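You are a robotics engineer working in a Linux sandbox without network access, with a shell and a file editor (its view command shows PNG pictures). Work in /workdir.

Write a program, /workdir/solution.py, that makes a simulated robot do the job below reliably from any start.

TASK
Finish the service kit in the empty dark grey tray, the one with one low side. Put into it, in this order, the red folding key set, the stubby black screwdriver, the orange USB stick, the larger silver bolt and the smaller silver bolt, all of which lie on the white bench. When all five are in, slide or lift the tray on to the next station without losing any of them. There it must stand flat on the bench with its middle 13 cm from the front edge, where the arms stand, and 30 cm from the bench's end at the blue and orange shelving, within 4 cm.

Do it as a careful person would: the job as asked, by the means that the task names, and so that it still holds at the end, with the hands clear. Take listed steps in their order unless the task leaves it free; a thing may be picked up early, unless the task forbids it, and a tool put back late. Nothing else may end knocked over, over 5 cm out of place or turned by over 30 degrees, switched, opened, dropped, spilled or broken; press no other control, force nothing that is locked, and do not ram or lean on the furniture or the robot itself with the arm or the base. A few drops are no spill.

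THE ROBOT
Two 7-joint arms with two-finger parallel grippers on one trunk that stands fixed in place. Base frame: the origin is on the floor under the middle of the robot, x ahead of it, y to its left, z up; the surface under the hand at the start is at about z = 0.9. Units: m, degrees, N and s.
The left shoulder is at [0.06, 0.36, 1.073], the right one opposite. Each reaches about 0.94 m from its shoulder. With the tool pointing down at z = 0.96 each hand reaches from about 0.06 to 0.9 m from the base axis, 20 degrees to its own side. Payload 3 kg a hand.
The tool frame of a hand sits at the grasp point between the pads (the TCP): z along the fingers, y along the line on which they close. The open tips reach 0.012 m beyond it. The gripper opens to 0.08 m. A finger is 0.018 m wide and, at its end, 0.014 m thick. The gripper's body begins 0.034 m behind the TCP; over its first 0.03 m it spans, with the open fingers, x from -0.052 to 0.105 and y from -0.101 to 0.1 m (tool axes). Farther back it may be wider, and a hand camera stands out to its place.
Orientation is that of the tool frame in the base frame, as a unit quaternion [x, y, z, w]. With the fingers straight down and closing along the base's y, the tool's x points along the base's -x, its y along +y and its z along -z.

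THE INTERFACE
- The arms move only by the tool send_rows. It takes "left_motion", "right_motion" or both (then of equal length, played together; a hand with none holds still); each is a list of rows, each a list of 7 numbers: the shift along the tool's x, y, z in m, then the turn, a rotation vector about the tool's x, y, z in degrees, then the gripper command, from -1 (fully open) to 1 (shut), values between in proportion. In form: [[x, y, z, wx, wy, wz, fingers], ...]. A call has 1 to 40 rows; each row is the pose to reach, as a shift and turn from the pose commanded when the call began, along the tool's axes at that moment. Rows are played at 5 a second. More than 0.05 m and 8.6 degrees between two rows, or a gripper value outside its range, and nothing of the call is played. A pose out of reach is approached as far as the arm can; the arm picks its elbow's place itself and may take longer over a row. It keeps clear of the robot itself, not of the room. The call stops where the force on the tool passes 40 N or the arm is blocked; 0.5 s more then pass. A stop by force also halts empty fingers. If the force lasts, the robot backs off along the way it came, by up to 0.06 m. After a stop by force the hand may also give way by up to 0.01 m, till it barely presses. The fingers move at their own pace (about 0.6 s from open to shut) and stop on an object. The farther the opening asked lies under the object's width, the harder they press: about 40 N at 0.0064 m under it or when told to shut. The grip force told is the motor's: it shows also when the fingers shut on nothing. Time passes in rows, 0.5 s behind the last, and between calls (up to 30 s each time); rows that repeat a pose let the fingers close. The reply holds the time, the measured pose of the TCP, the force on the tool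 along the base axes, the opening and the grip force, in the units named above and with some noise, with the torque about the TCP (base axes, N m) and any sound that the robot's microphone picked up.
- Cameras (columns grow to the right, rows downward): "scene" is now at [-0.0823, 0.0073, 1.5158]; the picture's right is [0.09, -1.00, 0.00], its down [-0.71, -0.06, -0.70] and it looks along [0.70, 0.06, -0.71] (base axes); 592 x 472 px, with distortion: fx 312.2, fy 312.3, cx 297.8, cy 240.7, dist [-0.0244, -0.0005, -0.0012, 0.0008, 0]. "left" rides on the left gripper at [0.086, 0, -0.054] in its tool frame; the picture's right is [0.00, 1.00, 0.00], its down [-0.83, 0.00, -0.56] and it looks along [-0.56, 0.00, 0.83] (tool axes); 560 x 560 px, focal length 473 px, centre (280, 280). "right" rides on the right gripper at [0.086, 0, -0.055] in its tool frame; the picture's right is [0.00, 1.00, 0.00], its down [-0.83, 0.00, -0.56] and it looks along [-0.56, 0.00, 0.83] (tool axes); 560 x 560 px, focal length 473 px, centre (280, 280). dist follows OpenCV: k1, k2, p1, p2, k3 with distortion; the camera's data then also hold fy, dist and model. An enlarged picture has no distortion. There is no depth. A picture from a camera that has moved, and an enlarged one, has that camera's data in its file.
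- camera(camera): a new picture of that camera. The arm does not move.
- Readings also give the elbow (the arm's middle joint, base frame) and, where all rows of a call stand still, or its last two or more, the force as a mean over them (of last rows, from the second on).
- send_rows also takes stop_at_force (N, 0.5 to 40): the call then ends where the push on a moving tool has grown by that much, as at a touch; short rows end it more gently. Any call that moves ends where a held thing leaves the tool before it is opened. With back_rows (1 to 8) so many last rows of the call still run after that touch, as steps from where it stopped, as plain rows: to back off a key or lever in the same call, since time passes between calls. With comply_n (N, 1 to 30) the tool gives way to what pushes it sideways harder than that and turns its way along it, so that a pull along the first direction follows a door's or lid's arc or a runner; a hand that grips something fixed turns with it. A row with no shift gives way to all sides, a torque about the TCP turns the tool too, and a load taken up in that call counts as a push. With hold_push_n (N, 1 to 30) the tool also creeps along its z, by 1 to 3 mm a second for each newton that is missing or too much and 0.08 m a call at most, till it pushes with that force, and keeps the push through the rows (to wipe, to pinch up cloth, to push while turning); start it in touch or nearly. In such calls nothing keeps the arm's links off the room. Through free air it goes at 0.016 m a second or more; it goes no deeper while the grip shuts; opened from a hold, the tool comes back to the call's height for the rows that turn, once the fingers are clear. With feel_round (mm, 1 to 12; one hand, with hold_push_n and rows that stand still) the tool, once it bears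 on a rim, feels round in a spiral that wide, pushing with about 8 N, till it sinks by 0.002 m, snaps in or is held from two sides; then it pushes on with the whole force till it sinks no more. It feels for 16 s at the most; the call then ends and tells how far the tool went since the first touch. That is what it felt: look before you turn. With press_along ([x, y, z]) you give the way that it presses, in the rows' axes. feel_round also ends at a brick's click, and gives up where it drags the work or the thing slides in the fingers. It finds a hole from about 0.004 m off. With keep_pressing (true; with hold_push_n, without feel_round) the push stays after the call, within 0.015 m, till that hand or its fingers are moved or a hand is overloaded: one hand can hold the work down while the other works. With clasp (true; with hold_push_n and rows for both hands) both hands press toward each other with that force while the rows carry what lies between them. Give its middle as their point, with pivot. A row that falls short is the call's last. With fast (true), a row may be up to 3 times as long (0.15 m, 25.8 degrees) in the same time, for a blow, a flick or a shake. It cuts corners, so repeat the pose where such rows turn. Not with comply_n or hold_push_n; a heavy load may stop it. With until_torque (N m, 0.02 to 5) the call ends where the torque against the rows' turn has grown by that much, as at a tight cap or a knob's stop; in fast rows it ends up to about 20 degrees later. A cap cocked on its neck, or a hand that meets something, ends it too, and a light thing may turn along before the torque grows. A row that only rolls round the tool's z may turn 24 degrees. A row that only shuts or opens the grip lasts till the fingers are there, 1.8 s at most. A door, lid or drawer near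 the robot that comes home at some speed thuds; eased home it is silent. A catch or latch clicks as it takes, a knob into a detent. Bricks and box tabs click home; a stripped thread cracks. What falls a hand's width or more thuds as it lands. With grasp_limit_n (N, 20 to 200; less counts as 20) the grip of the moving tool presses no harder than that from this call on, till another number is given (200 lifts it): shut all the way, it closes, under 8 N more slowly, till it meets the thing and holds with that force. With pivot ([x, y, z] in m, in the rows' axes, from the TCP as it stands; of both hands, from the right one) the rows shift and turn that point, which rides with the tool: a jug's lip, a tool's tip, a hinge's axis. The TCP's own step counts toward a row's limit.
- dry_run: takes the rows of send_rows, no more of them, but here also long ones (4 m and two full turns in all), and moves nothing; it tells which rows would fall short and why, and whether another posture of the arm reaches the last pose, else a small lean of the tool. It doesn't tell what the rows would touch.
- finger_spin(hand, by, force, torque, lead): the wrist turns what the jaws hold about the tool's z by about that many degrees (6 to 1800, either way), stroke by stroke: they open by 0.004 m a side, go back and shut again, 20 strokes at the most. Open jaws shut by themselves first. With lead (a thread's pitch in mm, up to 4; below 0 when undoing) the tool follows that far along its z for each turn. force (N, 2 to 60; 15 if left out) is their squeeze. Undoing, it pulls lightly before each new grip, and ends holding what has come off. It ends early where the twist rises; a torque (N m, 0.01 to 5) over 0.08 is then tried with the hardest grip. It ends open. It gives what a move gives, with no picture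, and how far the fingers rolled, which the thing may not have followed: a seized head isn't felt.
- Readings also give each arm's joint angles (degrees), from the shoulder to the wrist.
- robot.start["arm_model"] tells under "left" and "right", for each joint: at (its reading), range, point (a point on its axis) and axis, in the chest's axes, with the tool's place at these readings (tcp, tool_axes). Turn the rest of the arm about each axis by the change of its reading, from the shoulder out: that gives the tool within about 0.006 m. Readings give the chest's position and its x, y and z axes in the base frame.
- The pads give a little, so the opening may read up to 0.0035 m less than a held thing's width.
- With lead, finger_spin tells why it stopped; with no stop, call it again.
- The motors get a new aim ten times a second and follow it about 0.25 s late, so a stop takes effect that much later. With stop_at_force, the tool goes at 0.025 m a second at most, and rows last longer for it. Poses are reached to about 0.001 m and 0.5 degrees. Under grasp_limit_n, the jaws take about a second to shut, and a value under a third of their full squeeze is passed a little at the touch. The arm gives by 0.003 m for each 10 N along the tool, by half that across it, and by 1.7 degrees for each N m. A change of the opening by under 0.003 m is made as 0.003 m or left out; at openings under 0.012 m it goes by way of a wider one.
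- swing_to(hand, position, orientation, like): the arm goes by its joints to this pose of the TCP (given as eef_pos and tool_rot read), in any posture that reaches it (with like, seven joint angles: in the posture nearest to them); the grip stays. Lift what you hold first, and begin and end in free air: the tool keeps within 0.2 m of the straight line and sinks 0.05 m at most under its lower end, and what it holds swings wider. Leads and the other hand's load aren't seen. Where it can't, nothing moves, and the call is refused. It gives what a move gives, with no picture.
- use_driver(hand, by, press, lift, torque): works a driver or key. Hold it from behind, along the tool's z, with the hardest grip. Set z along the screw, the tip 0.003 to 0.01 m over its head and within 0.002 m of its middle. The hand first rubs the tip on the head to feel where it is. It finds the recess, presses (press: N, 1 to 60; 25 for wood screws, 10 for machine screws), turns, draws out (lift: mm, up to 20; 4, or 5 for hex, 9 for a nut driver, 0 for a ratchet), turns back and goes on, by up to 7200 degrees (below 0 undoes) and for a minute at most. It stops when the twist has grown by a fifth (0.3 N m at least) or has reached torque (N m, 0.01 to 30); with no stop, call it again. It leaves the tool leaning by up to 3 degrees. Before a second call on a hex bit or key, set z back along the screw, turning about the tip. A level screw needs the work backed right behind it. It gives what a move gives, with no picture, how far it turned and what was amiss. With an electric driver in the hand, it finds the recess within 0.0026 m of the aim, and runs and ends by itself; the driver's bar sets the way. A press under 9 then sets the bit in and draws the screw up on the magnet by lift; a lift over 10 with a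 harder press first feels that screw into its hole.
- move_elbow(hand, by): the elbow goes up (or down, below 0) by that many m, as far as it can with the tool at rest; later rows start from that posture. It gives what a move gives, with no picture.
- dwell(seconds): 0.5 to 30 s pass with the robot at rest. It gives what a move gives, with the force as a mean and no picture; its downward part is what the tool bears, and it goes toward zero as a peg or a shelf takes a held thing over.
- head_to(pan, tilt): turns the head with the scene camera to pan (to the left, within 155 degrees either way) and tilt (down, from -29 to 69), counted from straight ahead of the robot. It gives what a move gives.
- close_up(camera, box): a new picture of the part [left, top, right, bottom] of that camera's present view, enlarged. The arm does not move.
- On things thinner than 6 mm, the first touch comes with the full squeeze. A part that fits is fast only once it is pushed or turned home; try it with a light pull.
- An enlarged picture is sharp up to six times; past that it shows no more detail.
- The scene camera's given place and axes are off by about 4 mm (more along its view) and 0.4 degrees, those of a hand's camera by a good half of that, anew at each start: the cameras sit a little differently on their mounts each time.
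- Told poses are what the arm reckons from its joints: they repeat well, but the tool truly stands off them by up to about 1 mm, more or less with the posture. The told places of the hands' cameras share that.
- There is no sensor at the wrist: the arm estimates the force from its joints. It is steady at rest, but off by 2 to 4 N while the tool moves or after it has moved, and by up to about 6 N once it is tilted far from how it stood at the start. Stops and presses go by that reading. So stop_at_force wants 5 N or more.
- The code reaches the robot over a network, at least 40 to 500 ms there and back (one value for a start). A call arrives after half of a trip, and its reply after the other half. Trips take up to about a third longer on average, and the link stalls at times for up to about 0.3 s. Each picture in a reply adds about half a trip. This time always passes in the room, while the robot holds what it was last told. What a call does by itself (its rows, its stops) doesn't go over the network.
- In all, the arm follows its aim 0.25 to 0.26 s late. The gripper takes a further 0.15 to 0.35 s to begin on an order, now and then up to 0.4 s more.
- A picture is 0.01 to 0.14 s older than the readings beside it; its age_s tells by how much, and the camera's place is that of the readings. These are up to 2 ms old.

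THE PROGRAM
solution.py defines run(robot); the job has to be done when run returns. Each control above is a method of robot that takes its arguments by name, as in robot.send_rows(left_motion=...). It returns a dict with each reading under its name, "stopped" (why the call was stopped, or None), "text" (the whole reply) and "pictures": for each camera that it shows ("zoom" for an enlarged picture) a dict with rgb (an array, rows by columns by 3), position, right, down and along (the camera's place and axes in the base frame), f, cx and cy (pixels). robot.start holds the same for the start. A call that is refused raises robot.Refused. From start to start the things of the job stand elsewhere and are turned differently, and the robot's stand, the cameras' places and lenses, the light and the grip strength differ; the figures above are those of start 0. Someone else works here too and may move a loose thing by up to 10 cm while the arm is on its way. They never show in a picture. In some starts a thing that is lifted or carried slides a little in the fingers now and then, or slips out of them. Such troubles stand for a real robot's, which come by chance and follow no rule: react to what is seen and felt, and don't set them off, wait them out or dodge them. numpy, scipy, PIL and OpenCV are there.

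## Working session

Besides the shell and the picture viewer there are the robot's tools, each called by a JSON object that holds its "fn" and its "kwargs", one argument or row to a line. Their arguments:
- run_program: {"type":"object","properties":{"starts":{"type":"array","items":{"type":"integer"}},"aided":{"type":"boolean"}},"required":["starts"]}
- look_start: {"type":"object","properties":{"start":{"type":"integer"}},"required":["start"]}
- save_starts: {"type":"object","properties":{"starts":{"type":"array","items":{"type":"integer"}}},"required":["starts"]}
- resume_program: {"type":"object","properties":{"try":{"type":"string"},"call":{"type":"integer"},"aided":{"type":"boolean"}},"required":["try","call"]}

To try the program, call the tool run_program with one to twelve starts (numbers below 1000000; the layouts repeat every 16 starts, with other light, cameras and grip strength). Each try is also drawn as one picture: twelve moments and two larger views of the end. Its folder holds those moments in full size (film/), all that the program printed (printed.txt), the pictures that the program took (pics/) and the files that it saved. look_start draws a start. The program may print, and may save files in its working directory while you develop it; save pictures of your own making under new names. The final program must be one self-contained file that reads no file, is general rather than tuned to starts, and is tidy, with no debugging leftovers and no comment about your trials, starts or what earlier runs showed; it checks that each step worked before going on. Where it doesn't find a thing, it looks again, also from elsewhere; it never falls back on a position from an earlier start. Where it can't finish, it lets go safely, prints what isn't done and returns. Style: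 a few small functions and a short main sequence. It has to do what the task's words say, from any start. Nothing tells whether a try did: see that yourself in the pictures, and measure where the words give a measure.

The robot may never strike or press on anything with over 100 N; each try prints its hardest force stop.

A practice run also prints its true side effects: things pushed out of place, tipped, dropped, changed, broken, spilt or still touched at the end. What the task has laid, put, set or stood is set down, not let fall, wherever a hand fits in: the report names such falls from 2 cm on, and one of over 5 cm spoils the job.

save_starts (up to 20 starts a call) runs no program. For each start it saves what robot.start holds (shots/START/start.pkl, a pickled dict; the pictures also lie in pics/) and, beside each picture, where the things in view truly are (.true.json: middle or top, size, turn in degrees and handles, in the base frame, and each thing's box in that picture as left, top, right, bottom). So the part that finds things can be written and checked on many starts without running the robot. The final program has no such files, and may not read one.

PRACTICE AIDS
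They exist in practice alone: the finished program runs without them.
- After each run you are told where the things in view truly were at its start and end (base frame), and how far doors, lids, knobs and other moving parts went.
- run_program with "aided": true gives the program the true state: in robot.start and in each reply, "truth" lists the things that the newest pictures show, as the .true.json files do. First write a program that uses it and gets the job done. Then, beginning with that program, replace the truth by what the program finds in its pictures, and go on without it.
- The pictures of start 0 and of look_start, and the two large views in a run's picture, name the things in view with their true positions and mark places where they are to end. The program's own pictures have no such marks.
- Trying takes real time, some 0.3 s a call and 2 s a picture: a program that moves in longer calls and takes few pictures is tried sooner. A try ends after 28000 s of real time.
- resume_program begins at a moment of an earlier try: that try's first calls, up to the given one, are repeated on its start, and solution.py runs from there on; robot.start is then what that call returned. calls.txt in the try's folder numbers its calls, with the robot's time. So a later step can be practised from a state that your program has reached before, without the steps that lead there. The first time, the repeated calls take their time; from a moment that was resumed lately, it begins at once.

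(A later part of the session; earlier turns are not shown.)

View /tmp/sc0.png

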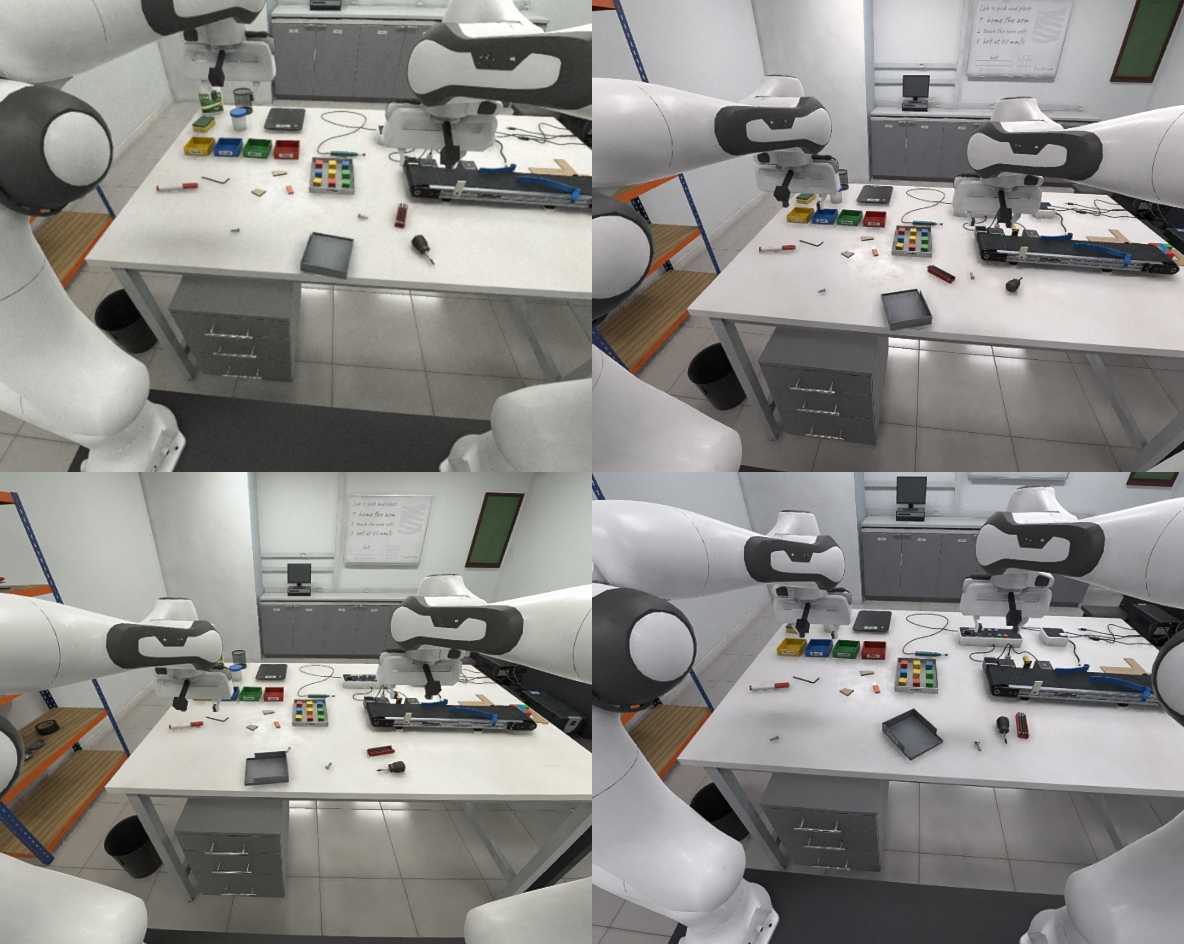

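View /tmp/sc1.png

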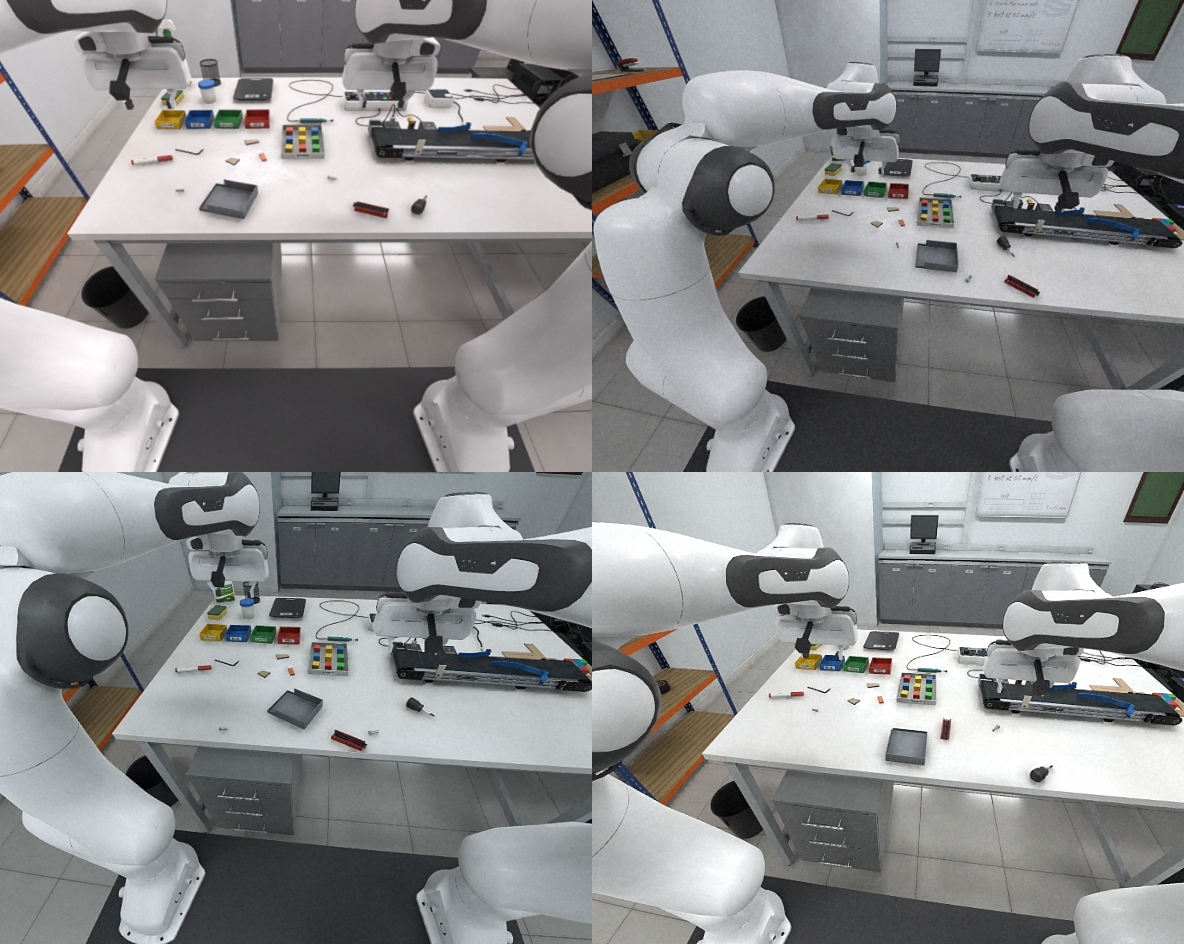

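View /tmp/sc2.png

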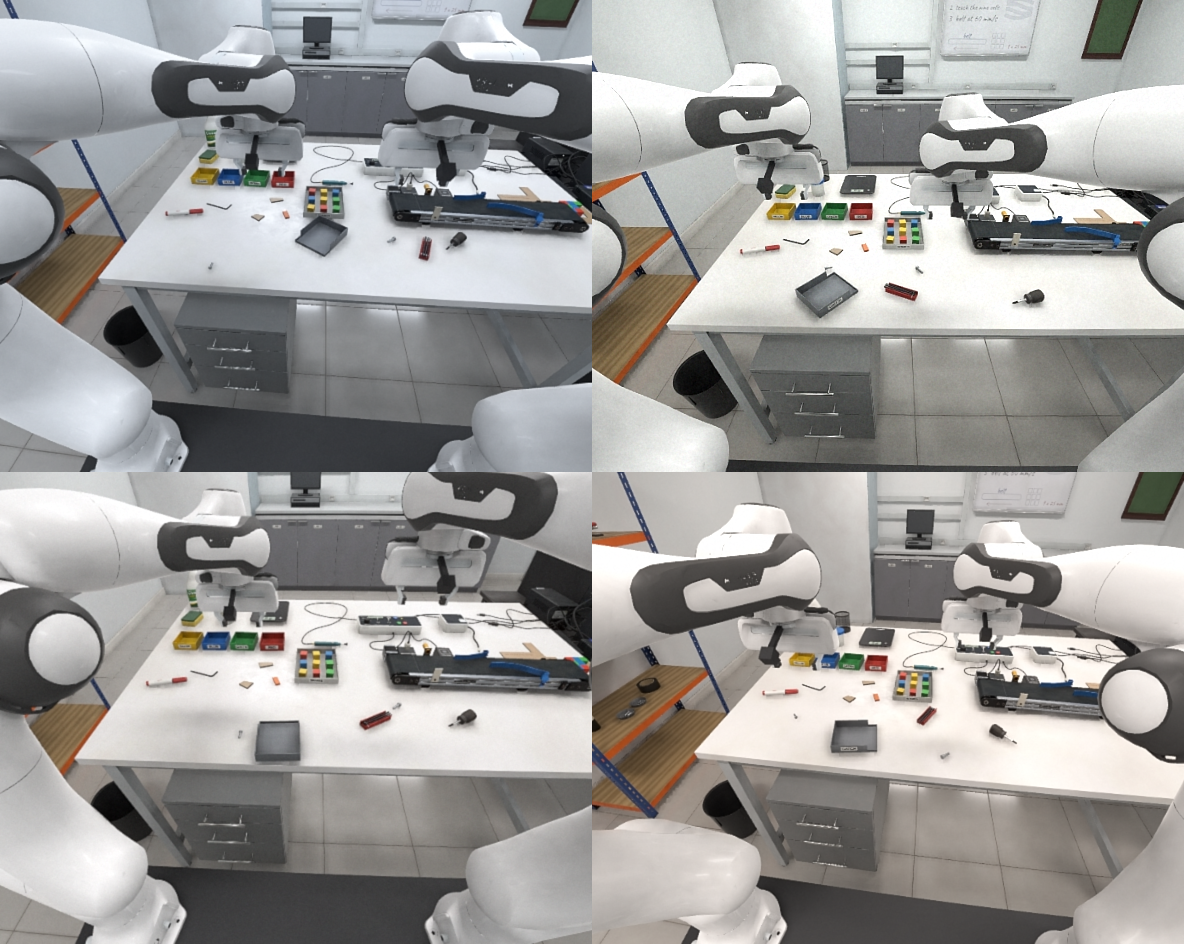

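View /tmp/sc3.png

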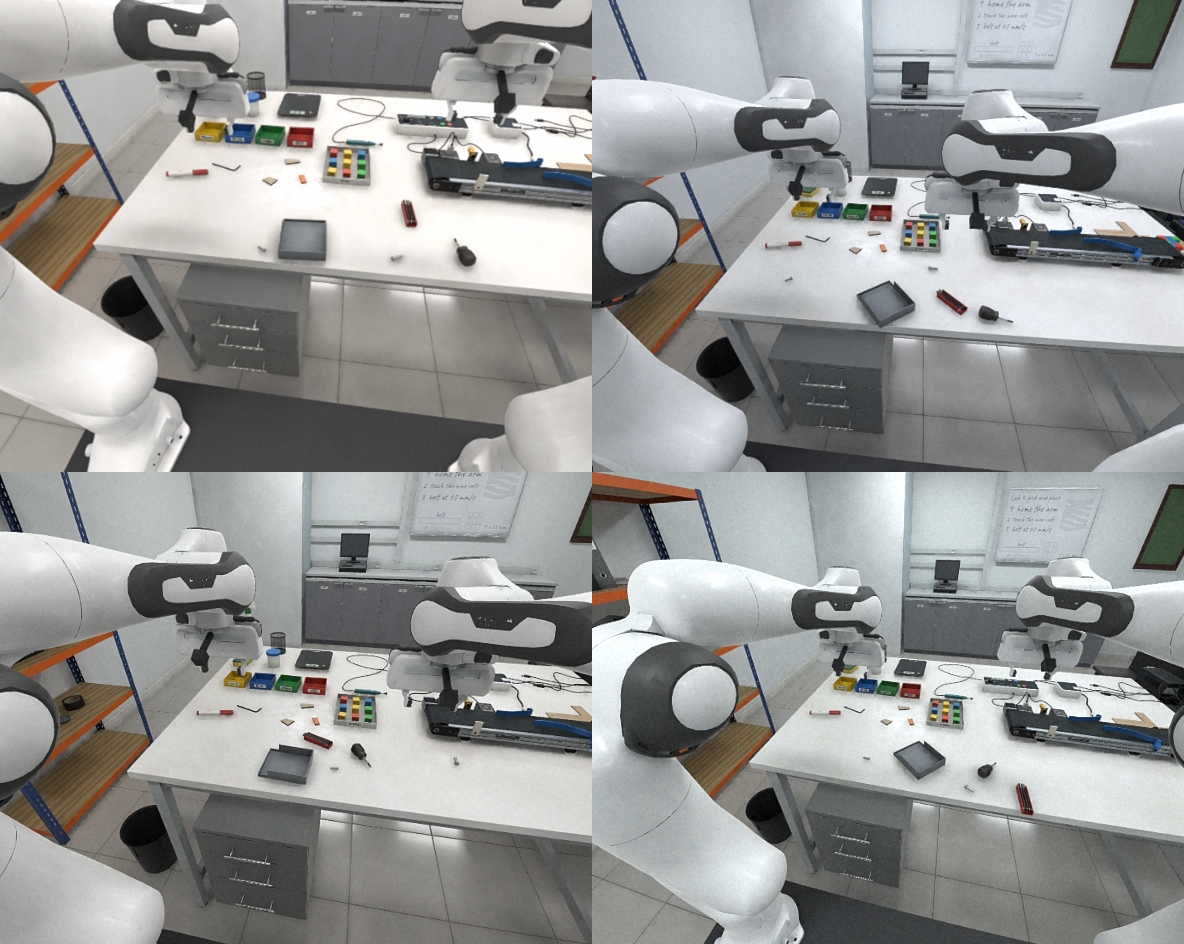

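```bash
cd /workdir; cat > solution.py <<'EOF'
import numpy as np, time, pickle
from scipy.spatial.transform import Rotation as Rot

def down(yaw, lean=0):
    return Rot.from_euler('z', yaw, degrees=True) * Rot.from_quat([0,1,0,0]) * Rot.from_euler('y', lean, degrees=True)

class Arm:
    def __init__(s, robot, name):
        s.r, s.n, s.last, s.g = robot, name, robot.start, -1
    def move(s, p, R, g=None, **kw):
        if g is not None: s.g = g
        p0 = np.array(s.last[s.n+'_eef_pos']); R0 = Rot.from_quat(s.last[s.n+'_tool_rot'])
        d = R0.inv().apply(np.array(p)-p0); w = np.degrees((R0.inv()*R).as_rotvec())
        n = int(max(np.linalg.norm(d)/0.04, np.linalg.norm(w)/8)) + 1
        rows = [[*(d*(i+1)/n), *(w*(i+1)/n), s.g] for i in range(n)]
        rows = [[float(v) for v in r] for r in rows]
        t=time.time()
        s.last = s.r.send_rows(**{s.n+'_motion': rows}, **kw)
        print(s.n, np.round(p,4), s.last[s.n+'_eef_pos'], s.last['stopped'], list(s.last['pictures']), round(time.time()-t,2), s.last['time'], s.last[s.n+'_joint angles'])
        return s.last

def run(robot):
    L, R = Arm(robot,'left'), Arm(robot,'right')
    def shot(a, box=None):
        r = robot.camera(camera=a.n)
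        if box: r = robot.close_up(camera=a.n, box=box); print({k:(v if k!='rgb' else v.shape) for k,v in r['pictures']['zoom'].items()})
    r = R.move([0.662,-0.235,1.02], down(-14)); print(r['text']); print(r.keys())
    shot(R,[140,100,420,380])
    R.move([0.662,-0.235,1.02], down(76)); shot(R,[140,100,420,380])
    R.move([0.517,-0.275,1.02], down(22)); shot(R,[140,100,420,380])
    R.move([0.517,-0.275,1.02], down(112)); shot(R,[140,100,420,380])
    R.move([0.653,-0.122,1.02], down(73)); shot(R,[210,150,350,290])
    R.move([0.653,-0.122,1.02], down(-17)); shot(R,[210,150,350,290])
    R.move([0.489,-0.02,1.05], down(-10)); shot(R)
    R.move([0.489,-0.02,1.05], down(80)); shot(R)
    R.move([0.489,-0.02,1.05], down(170)); shot(R)
    R.move([0.489,-0.2,1.1], down(80))
    R.move([0.4,-0.35,1.2], down(0))
    L.move([0.776,0.115,1.02], down(20)); shot(L,[210,150,350,290])
    L.move([0.561,0.249,1.02], down(8)); shot(L,[210,150,350,290])
    L.move([0.489,-0.02,1.05], down(-100)); shot(L)
    L.move([0.45,0.08,1.3], down(0), g=-0.2)
    r=robot.head_to(pan=8,tilt=20); print(r['text'], list(r['pictures']))
    robot.close_up(camera='scene', box=[220,170,380,290])
    print(robot.dry_run(right_motion=[[-0.25,0.6,0.25,0,0,0,-1]]))
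EOF
```

```text
(no output)
```

{"fn": "run_program", "kwargs": {
  "starts": [0],
  "aided": true
}}

```text
start 0: the program ran to its end; ended at 43 s after 38 calls; force stops 0; side effects: none; picture: runs/002_start0/film.png
truly, at the start (base frame, m): folding key set middle [0.662, -0.235, 0.908], turned -14.0 degrees; catch tray middle [0.489, -0.02, 0.916], turned -10.0 degrees; stubby screwdriver middle [0.517, -0.275, 0.916], turned -158.0 degrees; usb stick middle [0.776, 0.115, 0.904], turned -70.0 degrees; large bolt middle [0.653, -0.122, 0.907], turned -107.0 degrees; small bolt middle [0.561, 0.249, 0.905], turned 98.0 degrees; bench front strip top [0.555, -0.22, 0.9], turned -90.0 degrees; thin folding key middle [0.668, -0.244, 0.912], turned to -0.0 degrees (shut 0.0, open 180.0); middle folding key middle [0.67, -0.238, 0.912], turned to -0.0 degrees (shut 0.0, open 180.0); thick folding key middle [0.672, -0.231, 0.912], turned to -0.0 degrees (shut 0.0, open 180.0); fibreboard offcut middle [0.753, 0.213, 0.903], turned -125.0 degrees; hex key middle [0.82, 0.38, 0.902], turned -110.0 degrees; green cube middle [0.8, -0.072, 0.915], turned -100.0 degrees; fibreboard offcut middle [0.873, 0.161, 0.903], turned -70.0 degrees; yellow cube middle [0.8, 0.022, 0.915], turned -102.0 degrees; red cube middle [0.8, -0.025, 0.915], turned -89.0 degrees
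truly, at the end (base frame, m): folding key set middle [0.662, -0.235, 0.908], turned -14.0 degrees; catch tray middle [0.489, -0.02, 0.916], turned -10.0 degrees; stubby screwdriver middle [0.517, -0.275, 0.916], turned -158.0 degrees; usb stick middle [0.776, 0.115, 0.904], turned -70.0 degrees; large bolt middle [0.653, -0.122, 0.907], turned -107.0 degrees; small bolt middle [0.561, 0.249, 0.905], turned 98.0 degrees; bench front strip top [0.555, -0.22, 0.9], turned -90.0 degrees; thin folding key middle [0.668, -0.244, 0.912], turned to -0.0 degrees (shut 0.0, open 180.0); middle folding key middle [0.67, -0.238, 0.912], turned to -0.0 degrees (shut 0.0, open 180.0); thick folding key middle [0.672, -0.231, 0.912], turned to -0.0 degrees (shut 0.0, open 180.0)
truly, parts that move: thin folding key turns from 0 (shut) to 180 (open) degrees: -0 at the start, -0 to -0 on the way, -0 at the end; middle folding key turns from 0 (shut) to 180 (open) degrees: -0 at the start, -0 to -0 on the way, -0 at the end; thick folding key turns from 0 (shut) to 180 (open) degrees: -0 at the start, -0 to -0 on the way, -0 at the end
9]
right_eef_pos: [0.3991, -0.3493, 1.2003]
right_tool_rot: [0.002, 1.0, 0.0, 0.002]
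right_wrist_force: [-1.7, 1.6, 2.3]
right_wrist_torque: [-0.1, -0.28, -0.18]
right_grip_width: 0.0801
right_grip_force: 0.0
right_joint angles: [-5.6, -40.3, 5.4, 136.5, 3.5, 83.5, -1.7]
right_elbow: [-0.0798, -0.3381, 1.367]
chest position: [0.0, 0.0001, 1.073]
chest axes: [[1.0, 0.0, 0.0], [0.0, 1.0, 0.0], [0.0, 0.0, 1.0]]
head pan, tilt: [8.0, 20.0] []
{'stopped': None, 'text': 'right hand would fall short: row 1 (row 1: joint 1 at its end (1 is at the shoulder); short by 0.213 m and 0.0 degrees; no clear posture reaches the last pose from here)', 'right hand would fall short': 'row 1 (row 1: joint 1 at its end (1 is at the shoulder); short by 0.213 m and 0.0 degrees; no clear posture reaches the last pose from here)', 'truth': [{'name': 'folding key set', 'centre': [0.662, -0.235, 0.908], 'size': [0.095, 0.028, 0.016], 'yaw': -14.0, 'tilt': 0, 'foot_top_z': [0.9, 0.916]}, {'name': 'catch tray', 'centre': [0.489, -0.02, 0.916], 'size': [0.14, 0.118, 0.032], 'yaw': -10.0, 'tilt': 0, 'foot_top_z': [0.9, 0.932]}, {'name': 'stubby screwdriver', 'centre': [0.517, -0.275, 0.916], 'size': [0.095, 0.036, 0.033], 'yaw': -158.0, 'tilt': 0, 'foot_top_z': [0.9, 0.933], 'handles': [[0.541, -0.265, 0.916]]}, {'name': 'usb stick', 'centre': [0.776, 0.115, 0.904], 'size': [0.018, 0.008, 0.054], 'yaw': -70.0, 'tilt': 90, 'foot_top_z': [0.9, 0.908]}, {'name': 'large bolt', 'centre': [0.653, -0.122, 0.907], 'size': [0.031, 0.015, 0.014], 'yaw': -107.0, 'tilt': 0, 'foot_top_z': [0.9, 0.914]}, {'name': 'small bolt', 'centre': [0.561, 0.249, 0.905], 'size': [0.025, 0.011, 0.01], 'yaw': 98.0, 'tilt': 0, 'foot_top_z': [0.9, 0.91]}, {'name': 'bench front strip', 'top': [0.555, -0.22, 0.9], 'size': [1.44, 0.24], 'yaw': -90.0}, {'name': 'thin folding key', 'centre': [0.668, -0.244, 0.912], 'handles':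 [[0.709, -0.254, 0.912]], 'moves': 'turns', 'axis': [-0.25, -0.97, 0.0], 'pivot': [0.624, -0.233, 0.912], 'now': -0.0, 'shut_open': [0.0, 180.0]}, {'name': 'middle folding key', 'centre': [0.67, -0.238, 0.912], 'handles': [[0.711, -0.249, 0.912]], 'moves': 'turns', 'axis': [-0.25, -0.97, 0.0], 'pivot': [0.625, -0.227, 0.912], 'now': -0.0, 'shut_open': [0.0, 180.0]}, {'name': 'thick folding key', 'centre': [0.672, -0.231, 0.912], 'handles': [[0.712, -0.241, 0.912]], 'moves': 'turns', 'axis': [-0.25, -0.97, 0.0], 'pivot': [0.627, -0.22, 0.912], 'now': -0.0, 'shut_open': [0.0, 180.0]}], 'pictures': {}}
```

```bash
cd /workdir/runs/002_start0; ls . pics | tr '\n' ' '; cut -c1-330 printed.txt | head -70; head -8 calls.txt | cut -c1-200
```

```text
.: calls.txt film film.png pics printed.txt solution.py  pics: 000_left.json 000_left.png 000_right.json 000_right.png 000_scene.json 000_scene.png 002_right.json 002_right.png 003_zoom.json 003_zoom.png 006_right.json 006_right.png 007_zoom.json 007_zoom.png 009_right.json 009_right.png 010_zoom.json 010_zoom.png 013_right.json 013_right.png 014_zoom.json 014_zoom.png 016_right.json 016_right.png 017_zoom.json 017_zoom.png 020_right.json 020_right.png 021_zoom.json 021_zoom.png 023_right.json 023_right.png 025_right.json 025_right.png 028_right.json 028_right.png 033_left.json 033_left.png 034_zoom.json 034_zoom.png 037_left.json 037_left.png 038_zoom.json 038_zoom.png 041_left.json 041_left.png 044_zoom.json 044_zoom.png right [ 0.662 -0.235  1.02 ] [0.6625, -0.2348, 1.0198] None [] 1.37 1.8 [5.6, 14.4, 6.6, 107.4, -2.0, 58.5, 27.0]
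time: 1.8
left_eef_pos: [0.6496, 0.2243, 1.2505]
left_tool_rot: [0.0, 1.0, -0.001, 0.001]
left_wrist_force: [0.2, -0.2, 0.6]
left_wrist_torque: [-0.08, 0.15, -0.09]
left_grip_width: 0.0801
left_grip_force: 0.0
left_joint angles: [7.9, 9.6, 5.7, 79.9, -0.9, 90.5, 13.5]
left_elbow: [0.191, 0.333, 1.3708]
right_eef_pos: [0.6625, -0.2348, 1.0198]
right_tool_rot: [0.122, 0.993, -0.001, -0.001]
right_wrist_force: [-1.1, 1.4, 1.6]
right_wrist_torque: [0.01, -0.18, -0.21]
right_grip_width: 0.0801
right_grip_force: 0.0
right_joint angles: [5.6, 14.4, 6.6, 107.4, -2.0, 58.5, 27.0]
right_elbow: [0.216, -0.335, 1.3591]
right joints allow a turn about the tool's z of: [90.0, -240.0]
chest position: [-0.0002, 0.0002, 1.073]
chest axes: [[1.0, 0.0, 0.0002], [0.0, 1.0, -0.0001], [-0.0002, 0.0001, 1.0]]
head pan, tilt: [5.1, 45.3]
dict_keys(['stopped', 'text', 'time', 'left_eef_pos', 'left_tool_rot', 'left_wrist_force', 'left_wrist_torque', 'left_grip_width', 'left_grip_force', 'left_joint angles', 'left_elbow', 'right_eef_pos', 'right_tool_rot', 'right_wrist_force', 'right_wrist_torque', 'right_grip_width', 'right_grip_force', 'right_joint angles', 'righ
{'position': array([ 0.5788, -0.2141,  1.0729]), 'right': array([ 0.2437,  0.9699, -0.0022]), 'down': array([ 0.8012, -0.2   ,  0.5639]), 'along': array([ 0.5465, -0.1393, -0.8258]), 'f': 945.4, 'cx': 280.0, 'cy': 360.0, 'age_s': 0.049, 'rgb': (560, 560, 3)}
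right [ 0.662 -0.235  1.02 ] [0.662, -0.235, 1.02] None [] 2.11 5.0 [-2.5, 14.6, 15.3, 107.7, -4.5, 58.3, -61.6]
{'position': array([ 0.6406, -0.3186,  1.0733]), 'right': array([-9.709e-01,  2.397e-01, -4.000e-04]), 'down': array([0.1981, 0.8029, 0.5622]), 'along': array([ 0.1351,  0.5457, -0.827 ]), 'f': 945.4, 'cx': 280.0, 'cy': 360.0, 'age_s': 0.038, 'rgb': (560, 560, 3)}
right [ 0.517 -0.275  1.02 ] [0.5167, -0.2743, 1.0193] None [] 1.49 7.4 [-2.9, -11.0, 13.3, 139.0, 3.2, 51.4, -13.2]
{'position': array([ 0.436 , -0.3063,  1.0726]), 'right': array([-0.3676,  0.93  , -0.003 ]), 'down': array([0.7652, 0.3042, 0.5674]), 'along': array([ 0.5286,  0.2063, -0.8234]), 'f': 945.4, 'cx': 280.0, 'cy': 360.0, 'age_s': 0.045, 'rgb': (560, 560, 3)}
right [ 0.517 -0.275  1.02 ] [0.5168, -0.2747, 1.0201] None [] 2.0 10.6 [5.6, -10.4, 4.9, 138.3, 1.1, 52.4, -102.6]
{'position': array([ 0.5486, -0.3546,  1.0736]), 'right': array([-0.926 , -0.3775,  0.0057]), 'down': array([-0.3092,  0.7669,  0.5623]), 'along': array([-0.2166,  0.519 , -0.8268]), 'f': 945.4, 'cx': 280.0, 'cy': 360.0, 'age_s': 0.045, 'rgb': (560, 560, 3)}
right [ 0.653 -0.122  1.02 ] [0.6531, -0.1226, 1.0209] None [] 1.31 12.7 [13.1, 18.5, 9.7, 101.4, -3.6, 60.5, -48.5]
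{'position': array([ 0.627 , -0.2044,  1.0741]), 'right': array([-0.9557,  0.2944,  0.0012]), 'down': array([0.2444, 0.7912, 0.5605]), 'along': array([ 0.1641,  0.536 , -0.8281]), 'f': 1890.9, 'cx': 280.0, 'cy': 520.0, 'age_s': 0.031, 'rgb': (560, 560, 3)}
right [ 0.653 -0.122  1.02 ] [0.6527, -0.1216, 1.0198] None [] 2.07 16.1 [22.1, 18.1, -0.2, 101.9, 0.2, 59.8, 38.5]
{'position': array([ 0.57  , -0.0975,  1.0732]), 'right': array([0.2875, 0.9578, 0.0023]), 'down': array([ 0.7905, -0.2385,  0.5641]), 'along': array([ 0.5409, -0.1604, -0.8256]), 'f': 1890.9, 'cx': 280.0, 'cy': 520.0, 'age_s': 0.055, 'rgb': (560, 560, 3)}
right [ 0.489 -0.02   1.05 ] [0.4887, -0.0204, 1.0501] None [] 1.27 17.9 [31.0, 1.0, 7.6, 120.5, -0.6, 58.4, 49.1]
right [ 0.489 -0.02   1.05 ] [0.4893, -0.0201, 1.0499] None [] 2.03 21.1 [29.3, 1.3, 9.1, 120.3, -0.2, 58.5, -41.8]
right [ 0.489 -0.02   1.05 ] [0.4893, -0.02, 1.0498] None [] 2.35 24.2 [27.7, 1.3, 10.7, 120.2, -0.3, 58.6, -131.5]
right [ 0.489 -0.2    1.1  ] [0.4884, -0.2002, 1.0989] None [] 2.01 27.3 [14.4, -16.9, 5.5, 132.7, 2.2, 64.2, -61.1]
right [ 0.4  -0.35  1.2 ] [0.3995, -0.3495, 1.2002] None [] 2.26 29.9 [-5.7, -40.3, 5.4, 136.5, 3.6, 83.4, -1.5]
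left [0.776 0.115 1.02 ] [0.7759, 0.1154, 1.0198] None [] 1.46 32.1 [16.2, 43.1, 4.4, 62.2, -3.2, 74.7, 40.4]
{'position': array([0.6956, 0.0859, 1.0734]), 'right': array([-0.3434,  0.9391, -0.0016]), 'down': array([0.7746, 0.2842, 0.565 ]), 'along': array([ 0.531 ,  0.1928, -0.8251]), 'f': 1890.9, 'cx': 280.0, 'cy': 520.0, 'age_s': 0.046, 'rgb': (560, 560, 3)}
left [0.561 0.249 1.02 ] [0.5606, 0.2495, 1.0211] None [] 1.85 34.6 [8.2, -2.5, 4.2, 129.4, 0.3, 53.3, 20.1]
{'position': array([0.4769, 0.2375, 1.0757]), 'right': array([-1.367e-01,  9.906e-01, -3.000e-04]), 'down': array([0.821 , 0.1134, 0.5596]), 'along': array([ 0.5544,  0.0762, -0.8288]), 'f': 1890.9, 'cx': 280.0, 'cy': 520.0, 'age_s': 0.053, 'rgb': (560, 560, 3)}
left [ 0.489 -0.02   1.05 ] [0.49, -0.0204, 1.0496] None [] 2.35 38.3 [23.3, 6.0, 18.8, 114.6, -2.5, 59.9, -56.6]
left [0.45 0.08 1.3 ] [0.4508, 0.0814, 1.2998] None [] 2.21 41.7 [15.3, -12.7, 17.0, 98.3, 4.2, 94.0, 32.2]
time: 43.1
left_eef_pos: [0.4507, 0.0813, 1.2997]
left_tool_rot: [0.002, 1.0, -0.003, -0.003]
left_wrist_force: [-1.1, -0.3, -0.9]
left_wrist_torque: [-0.14, -0.07, 0.03]
left_grip_width: 0.0481
left_grip_force: 0.0
left_joint angles: [15.3, -12.7, 17.0, 98.3, 4.2, 94.0, 32.0]
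left_elbow: [0.0609, 0.335, 1.399]
right_eef_pos: [0.3991, -0.3493, 1.2003]
right_tool_rot: [0.002, 1.0, 0.0, 0.002]
right_wrist_force: [-1.7, 1.6, 2.3]
right_wrist_torque: [-0.1, -0.28, -0.18]
right_grip_width: 0.0801
right_grip_force: 0.0
right_joint angles: [-5.6, -40.3, 5.4, 136.5, 3.5, 83.5, -1.7]
right_elbow: [-0.0798, -0.3381, 1.367]
chest position: [0.0, 0.0001, 1.073]
chest axes: [[1.0, 0.0, 0.0], [0.0, 1.0, 0.0], [0.0, 0.0, 1.0]]
head pan, tilt: [8.0, 20.0] []
{'stopped': None, 'text': 'right hand would fall short: row 1 (row 1: joint 1 at its end (1 is at the shoulder); short by 0.213 m and 0.0 degrees; no clear posture reaches the last pose from here)', 'right hand would fall short': 'row 1 (row 1: joint 1 at its end (1 is at the shoulder); short by 0.213 m and 0.0 degrees; no clear
1 1.8 s send_rows
2 1.9 s camera
3 2.0 s close_up
4 5.0 s send_rows
5 5.1 s camera
6 5.3 s close_up
7 7.4 s send_rows
8 7.4 s camera
```

```bash
mkdir -p /workdir/dev; cd /workdir; cat > dev/mont.py <<'EOF'
#!/usr/bin/env python3
import sys
from PIL import Image, ImageDraw
def mont(files, out, cols=3, size=400):
    rows=(len(files)+cols-1)//cols
    im=Image.new('RGB',(cols*size,rows*size))
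    for i,f in enumerate(files):
        t=Image.open(f).convert('RGB') if isinstance(f,str) else Image.fromarray(f)
        s=size/max(t.size); t=t.resize((int(t.size[0]*s),int(t.size[1]*s)),Image.LANCZOS)
        if isinstance(f,str): ImageDraw.Draw(t).text((2,2),'/'.join(f.split('/')[-3::2]),fill=(255,0,255))
        im.paste(t,((i%cols)*size,(i//cols)*size))
    im.save(out)
if __name__=='__main__':
    mont(sys.argv[4:],sys.argv[1],int(sys.argv[2]),int(sys.argv[3]))
EOF
cd runs/002_start0/pics; python3 /workdir/dev/mont.py /tmp/a.png 4 360 003_zoom.png 007_zoom.png 010_zoom.png 014_zoom.png 017_zoom.png 021_zoom.png 034_zoom.png 038_zoom.png;  python3 /workdir/dev/mont.py /tmp/b.png 3 480 023_right.png 025_right.png 028_right.png 041_left.png 044_zoom.png 006_right.png
```

```text
(no output)
```

View /tmp/a.png

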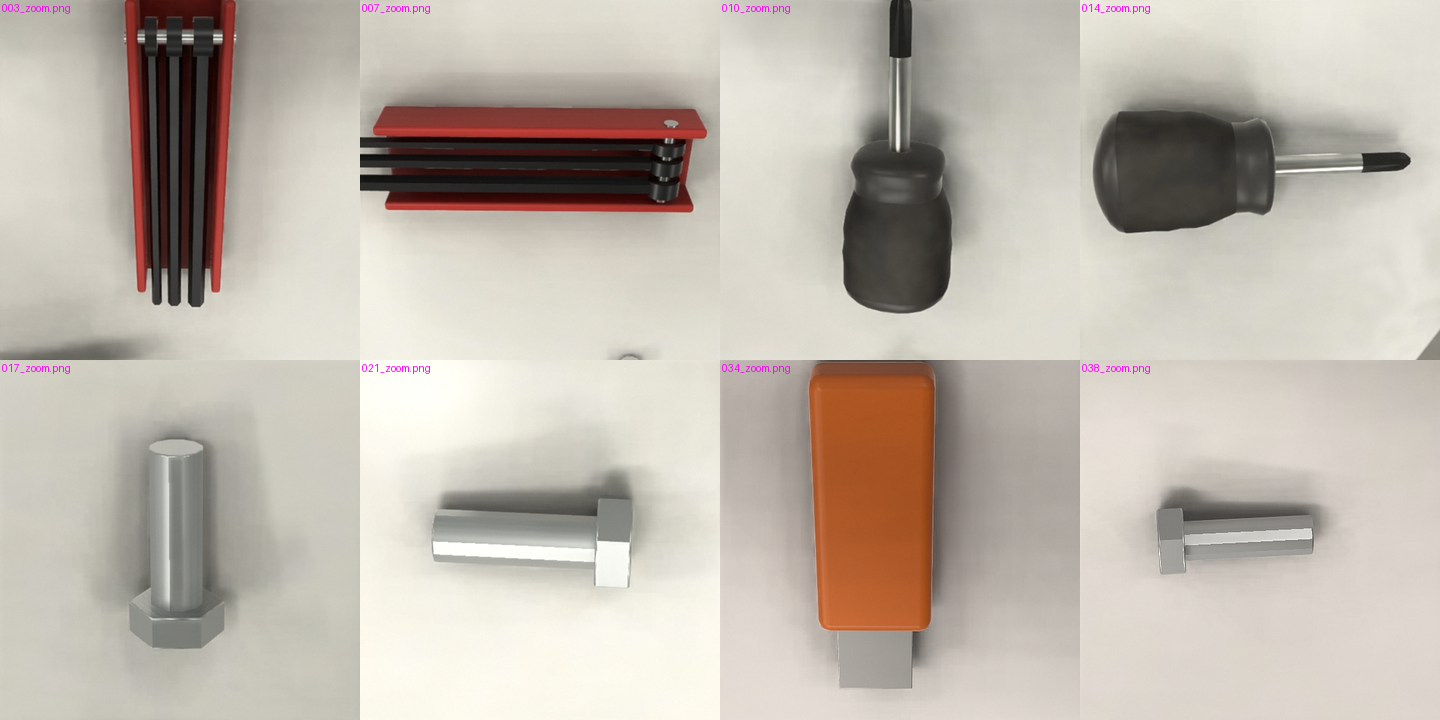

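View /tmp/b.png

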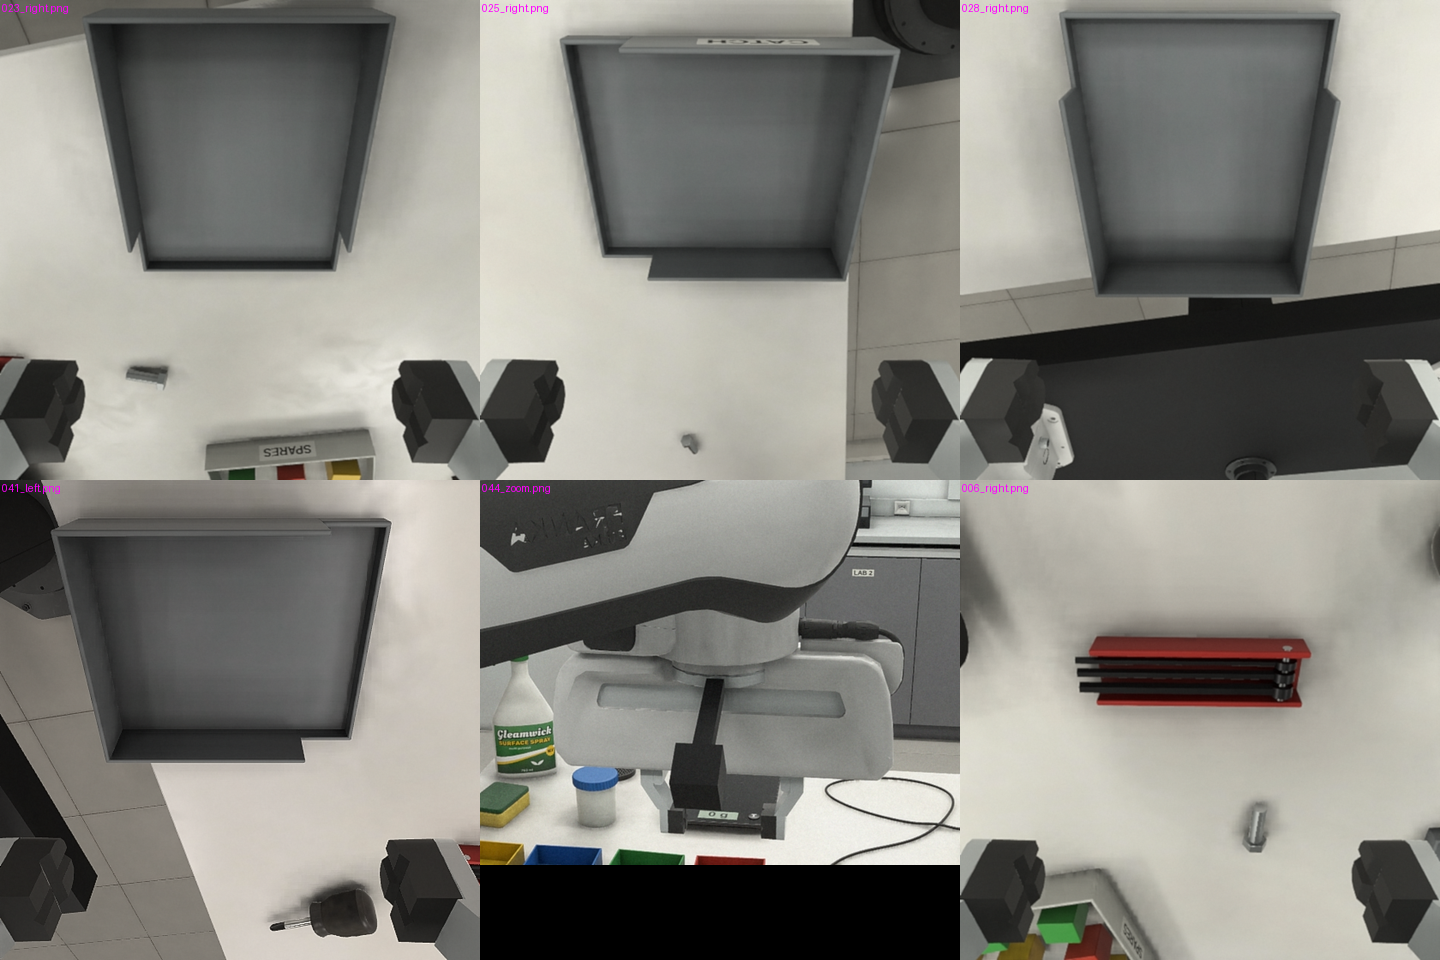

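```bash
cd /workdir; cat > dev/geo.py <<'EOF'
import json, numpy as np, cv2
def load(path):
    p=json.load(open(path.replace('.png','.json')))
    p={k:(np.array(v) if isinstance(v,list) else v) for k,v in p.items()}
    p['rgb']=cv2.imread(path)[:,:,::-1].copy(); return p
def ray(p,u,v): return p['along']+p['right']*(u-p['cx'])/p['f']+p['down']*(v-p['cy'])/p['f']
def onz(p,u,v,z):
    r=ray(p,u,v); return p['position']+r*(z-p['position'][2])/r[2]
def proj(p,X):
    d=np.asarray(X)-p['position']; w=d@p['along']
    return np.stack([p['cx']+p['f']*(d@p['right'])/w,p['cy']+p['f']*(d@p['down'])/w],-1)
def rect(p,c,yaw,z,half,res):
    a=np.radians(yaw); g=np.arange(-half,half,res)+res/2
    U,V=np.meshgrid(g,g)
    X=np.stack([c[0]+U*np.cos(a)+V*np.sin(a),c[1]+U*np.sin(a)-V*np.cos(a),np.full_like(U,z)],-1)
    q=proj(p,X).astype(np.float32)-0.5
    im=cv2.remap(p['rgb'],q[...,0],q[...,1],cv2.INTER_CUBIC)
    for k in np.arange(-round(half*100),round(half*100)+1):
        i=int(round((k*0.01+half)/res)); 
        col=(255,0,255) if k==0 else (0,200,255)
        if 0<=i<len(g):
            im[i,::6]=col; im[::6,i]=col
    return im
EOF
cat > /tmp/m.py <<'EOF'
import sys; sys.path.insert(0,'/workdir/dev')
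from geo import *; from mont import mont
P='/workdir/runs/002_start0/pics/'
ims=[rect(load(P+'025_right.png'),(0.489,-0.02),-10,0.932,0.08,0.0003),
rect(load(P+'025_right.png'),(0.489,-0.02),-10,0.912,0.08,0.0003),
rect(load(P+'006_right.png'),(0.662,-0.235),-14,0.916,0.06,0.0002),
rect(load(P+'014_zoom.png'),(0.517,-0.275),-158,0.916,0.06,0.0002),
rect(load(P+'034_zoom.png'),(0.776,0.115),20,0.908,0.03,0.0001),
rect(load(P+'021_zoom.png'),(0.653,-0.122),-107,0.906,0.03,0.0001)]
mont(ims,'/tmp/a.png',3,500)
# tray corners by triangulation
def tri(obs):
    A=np.zeros((3,3));b=np.zeros(3)
    for f,u,v in obs:
        p=load(P+f); r=ray(p,u*560/480,v*560/480); r/=np.linalg.norm(r); M=np.eye(3)-np.outer(r,r); A+=M;b+=M@p['position']
    X=np.linalg.solve(A,b); a=np.radians(-10); d=X-[0.489,-0.02,0.9]
    return np.round(1000*np.array([d[0]*np.cos(a)+d[1]*np.sin(a),-d[0]*np.sin(a)+d[1]*np.cos(a),d[2]]),1)
print('low corner +v',tri([('023_right.png',336,270),('025_right.png',603-480,256),('028_right.png',1060-960,13)]))
print('step top +v',tri([('023_right.png',352,251),('025_right.png',648-480,279),('028_right.png',1060-960,101)]))
print('high corner +v',tri([('023_right.png',395,17),('025_right.png',846-480,279),('028_right.png',1096-960,296)]))
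print('low corner -v',tri([('023_right.png',144,270),('025_right.png',560-480,38),('028_right.png',1339-960,14)]))
EOF
python3 /tmp/m.py
```

```text
low corner +v [68.7 57.8  9.1]
step top +v [38.6 57.8 30.6]
high corner +v [-70.2  57.6  30.5]
low corner -v [ 68.5 -59.4   9.5]
```

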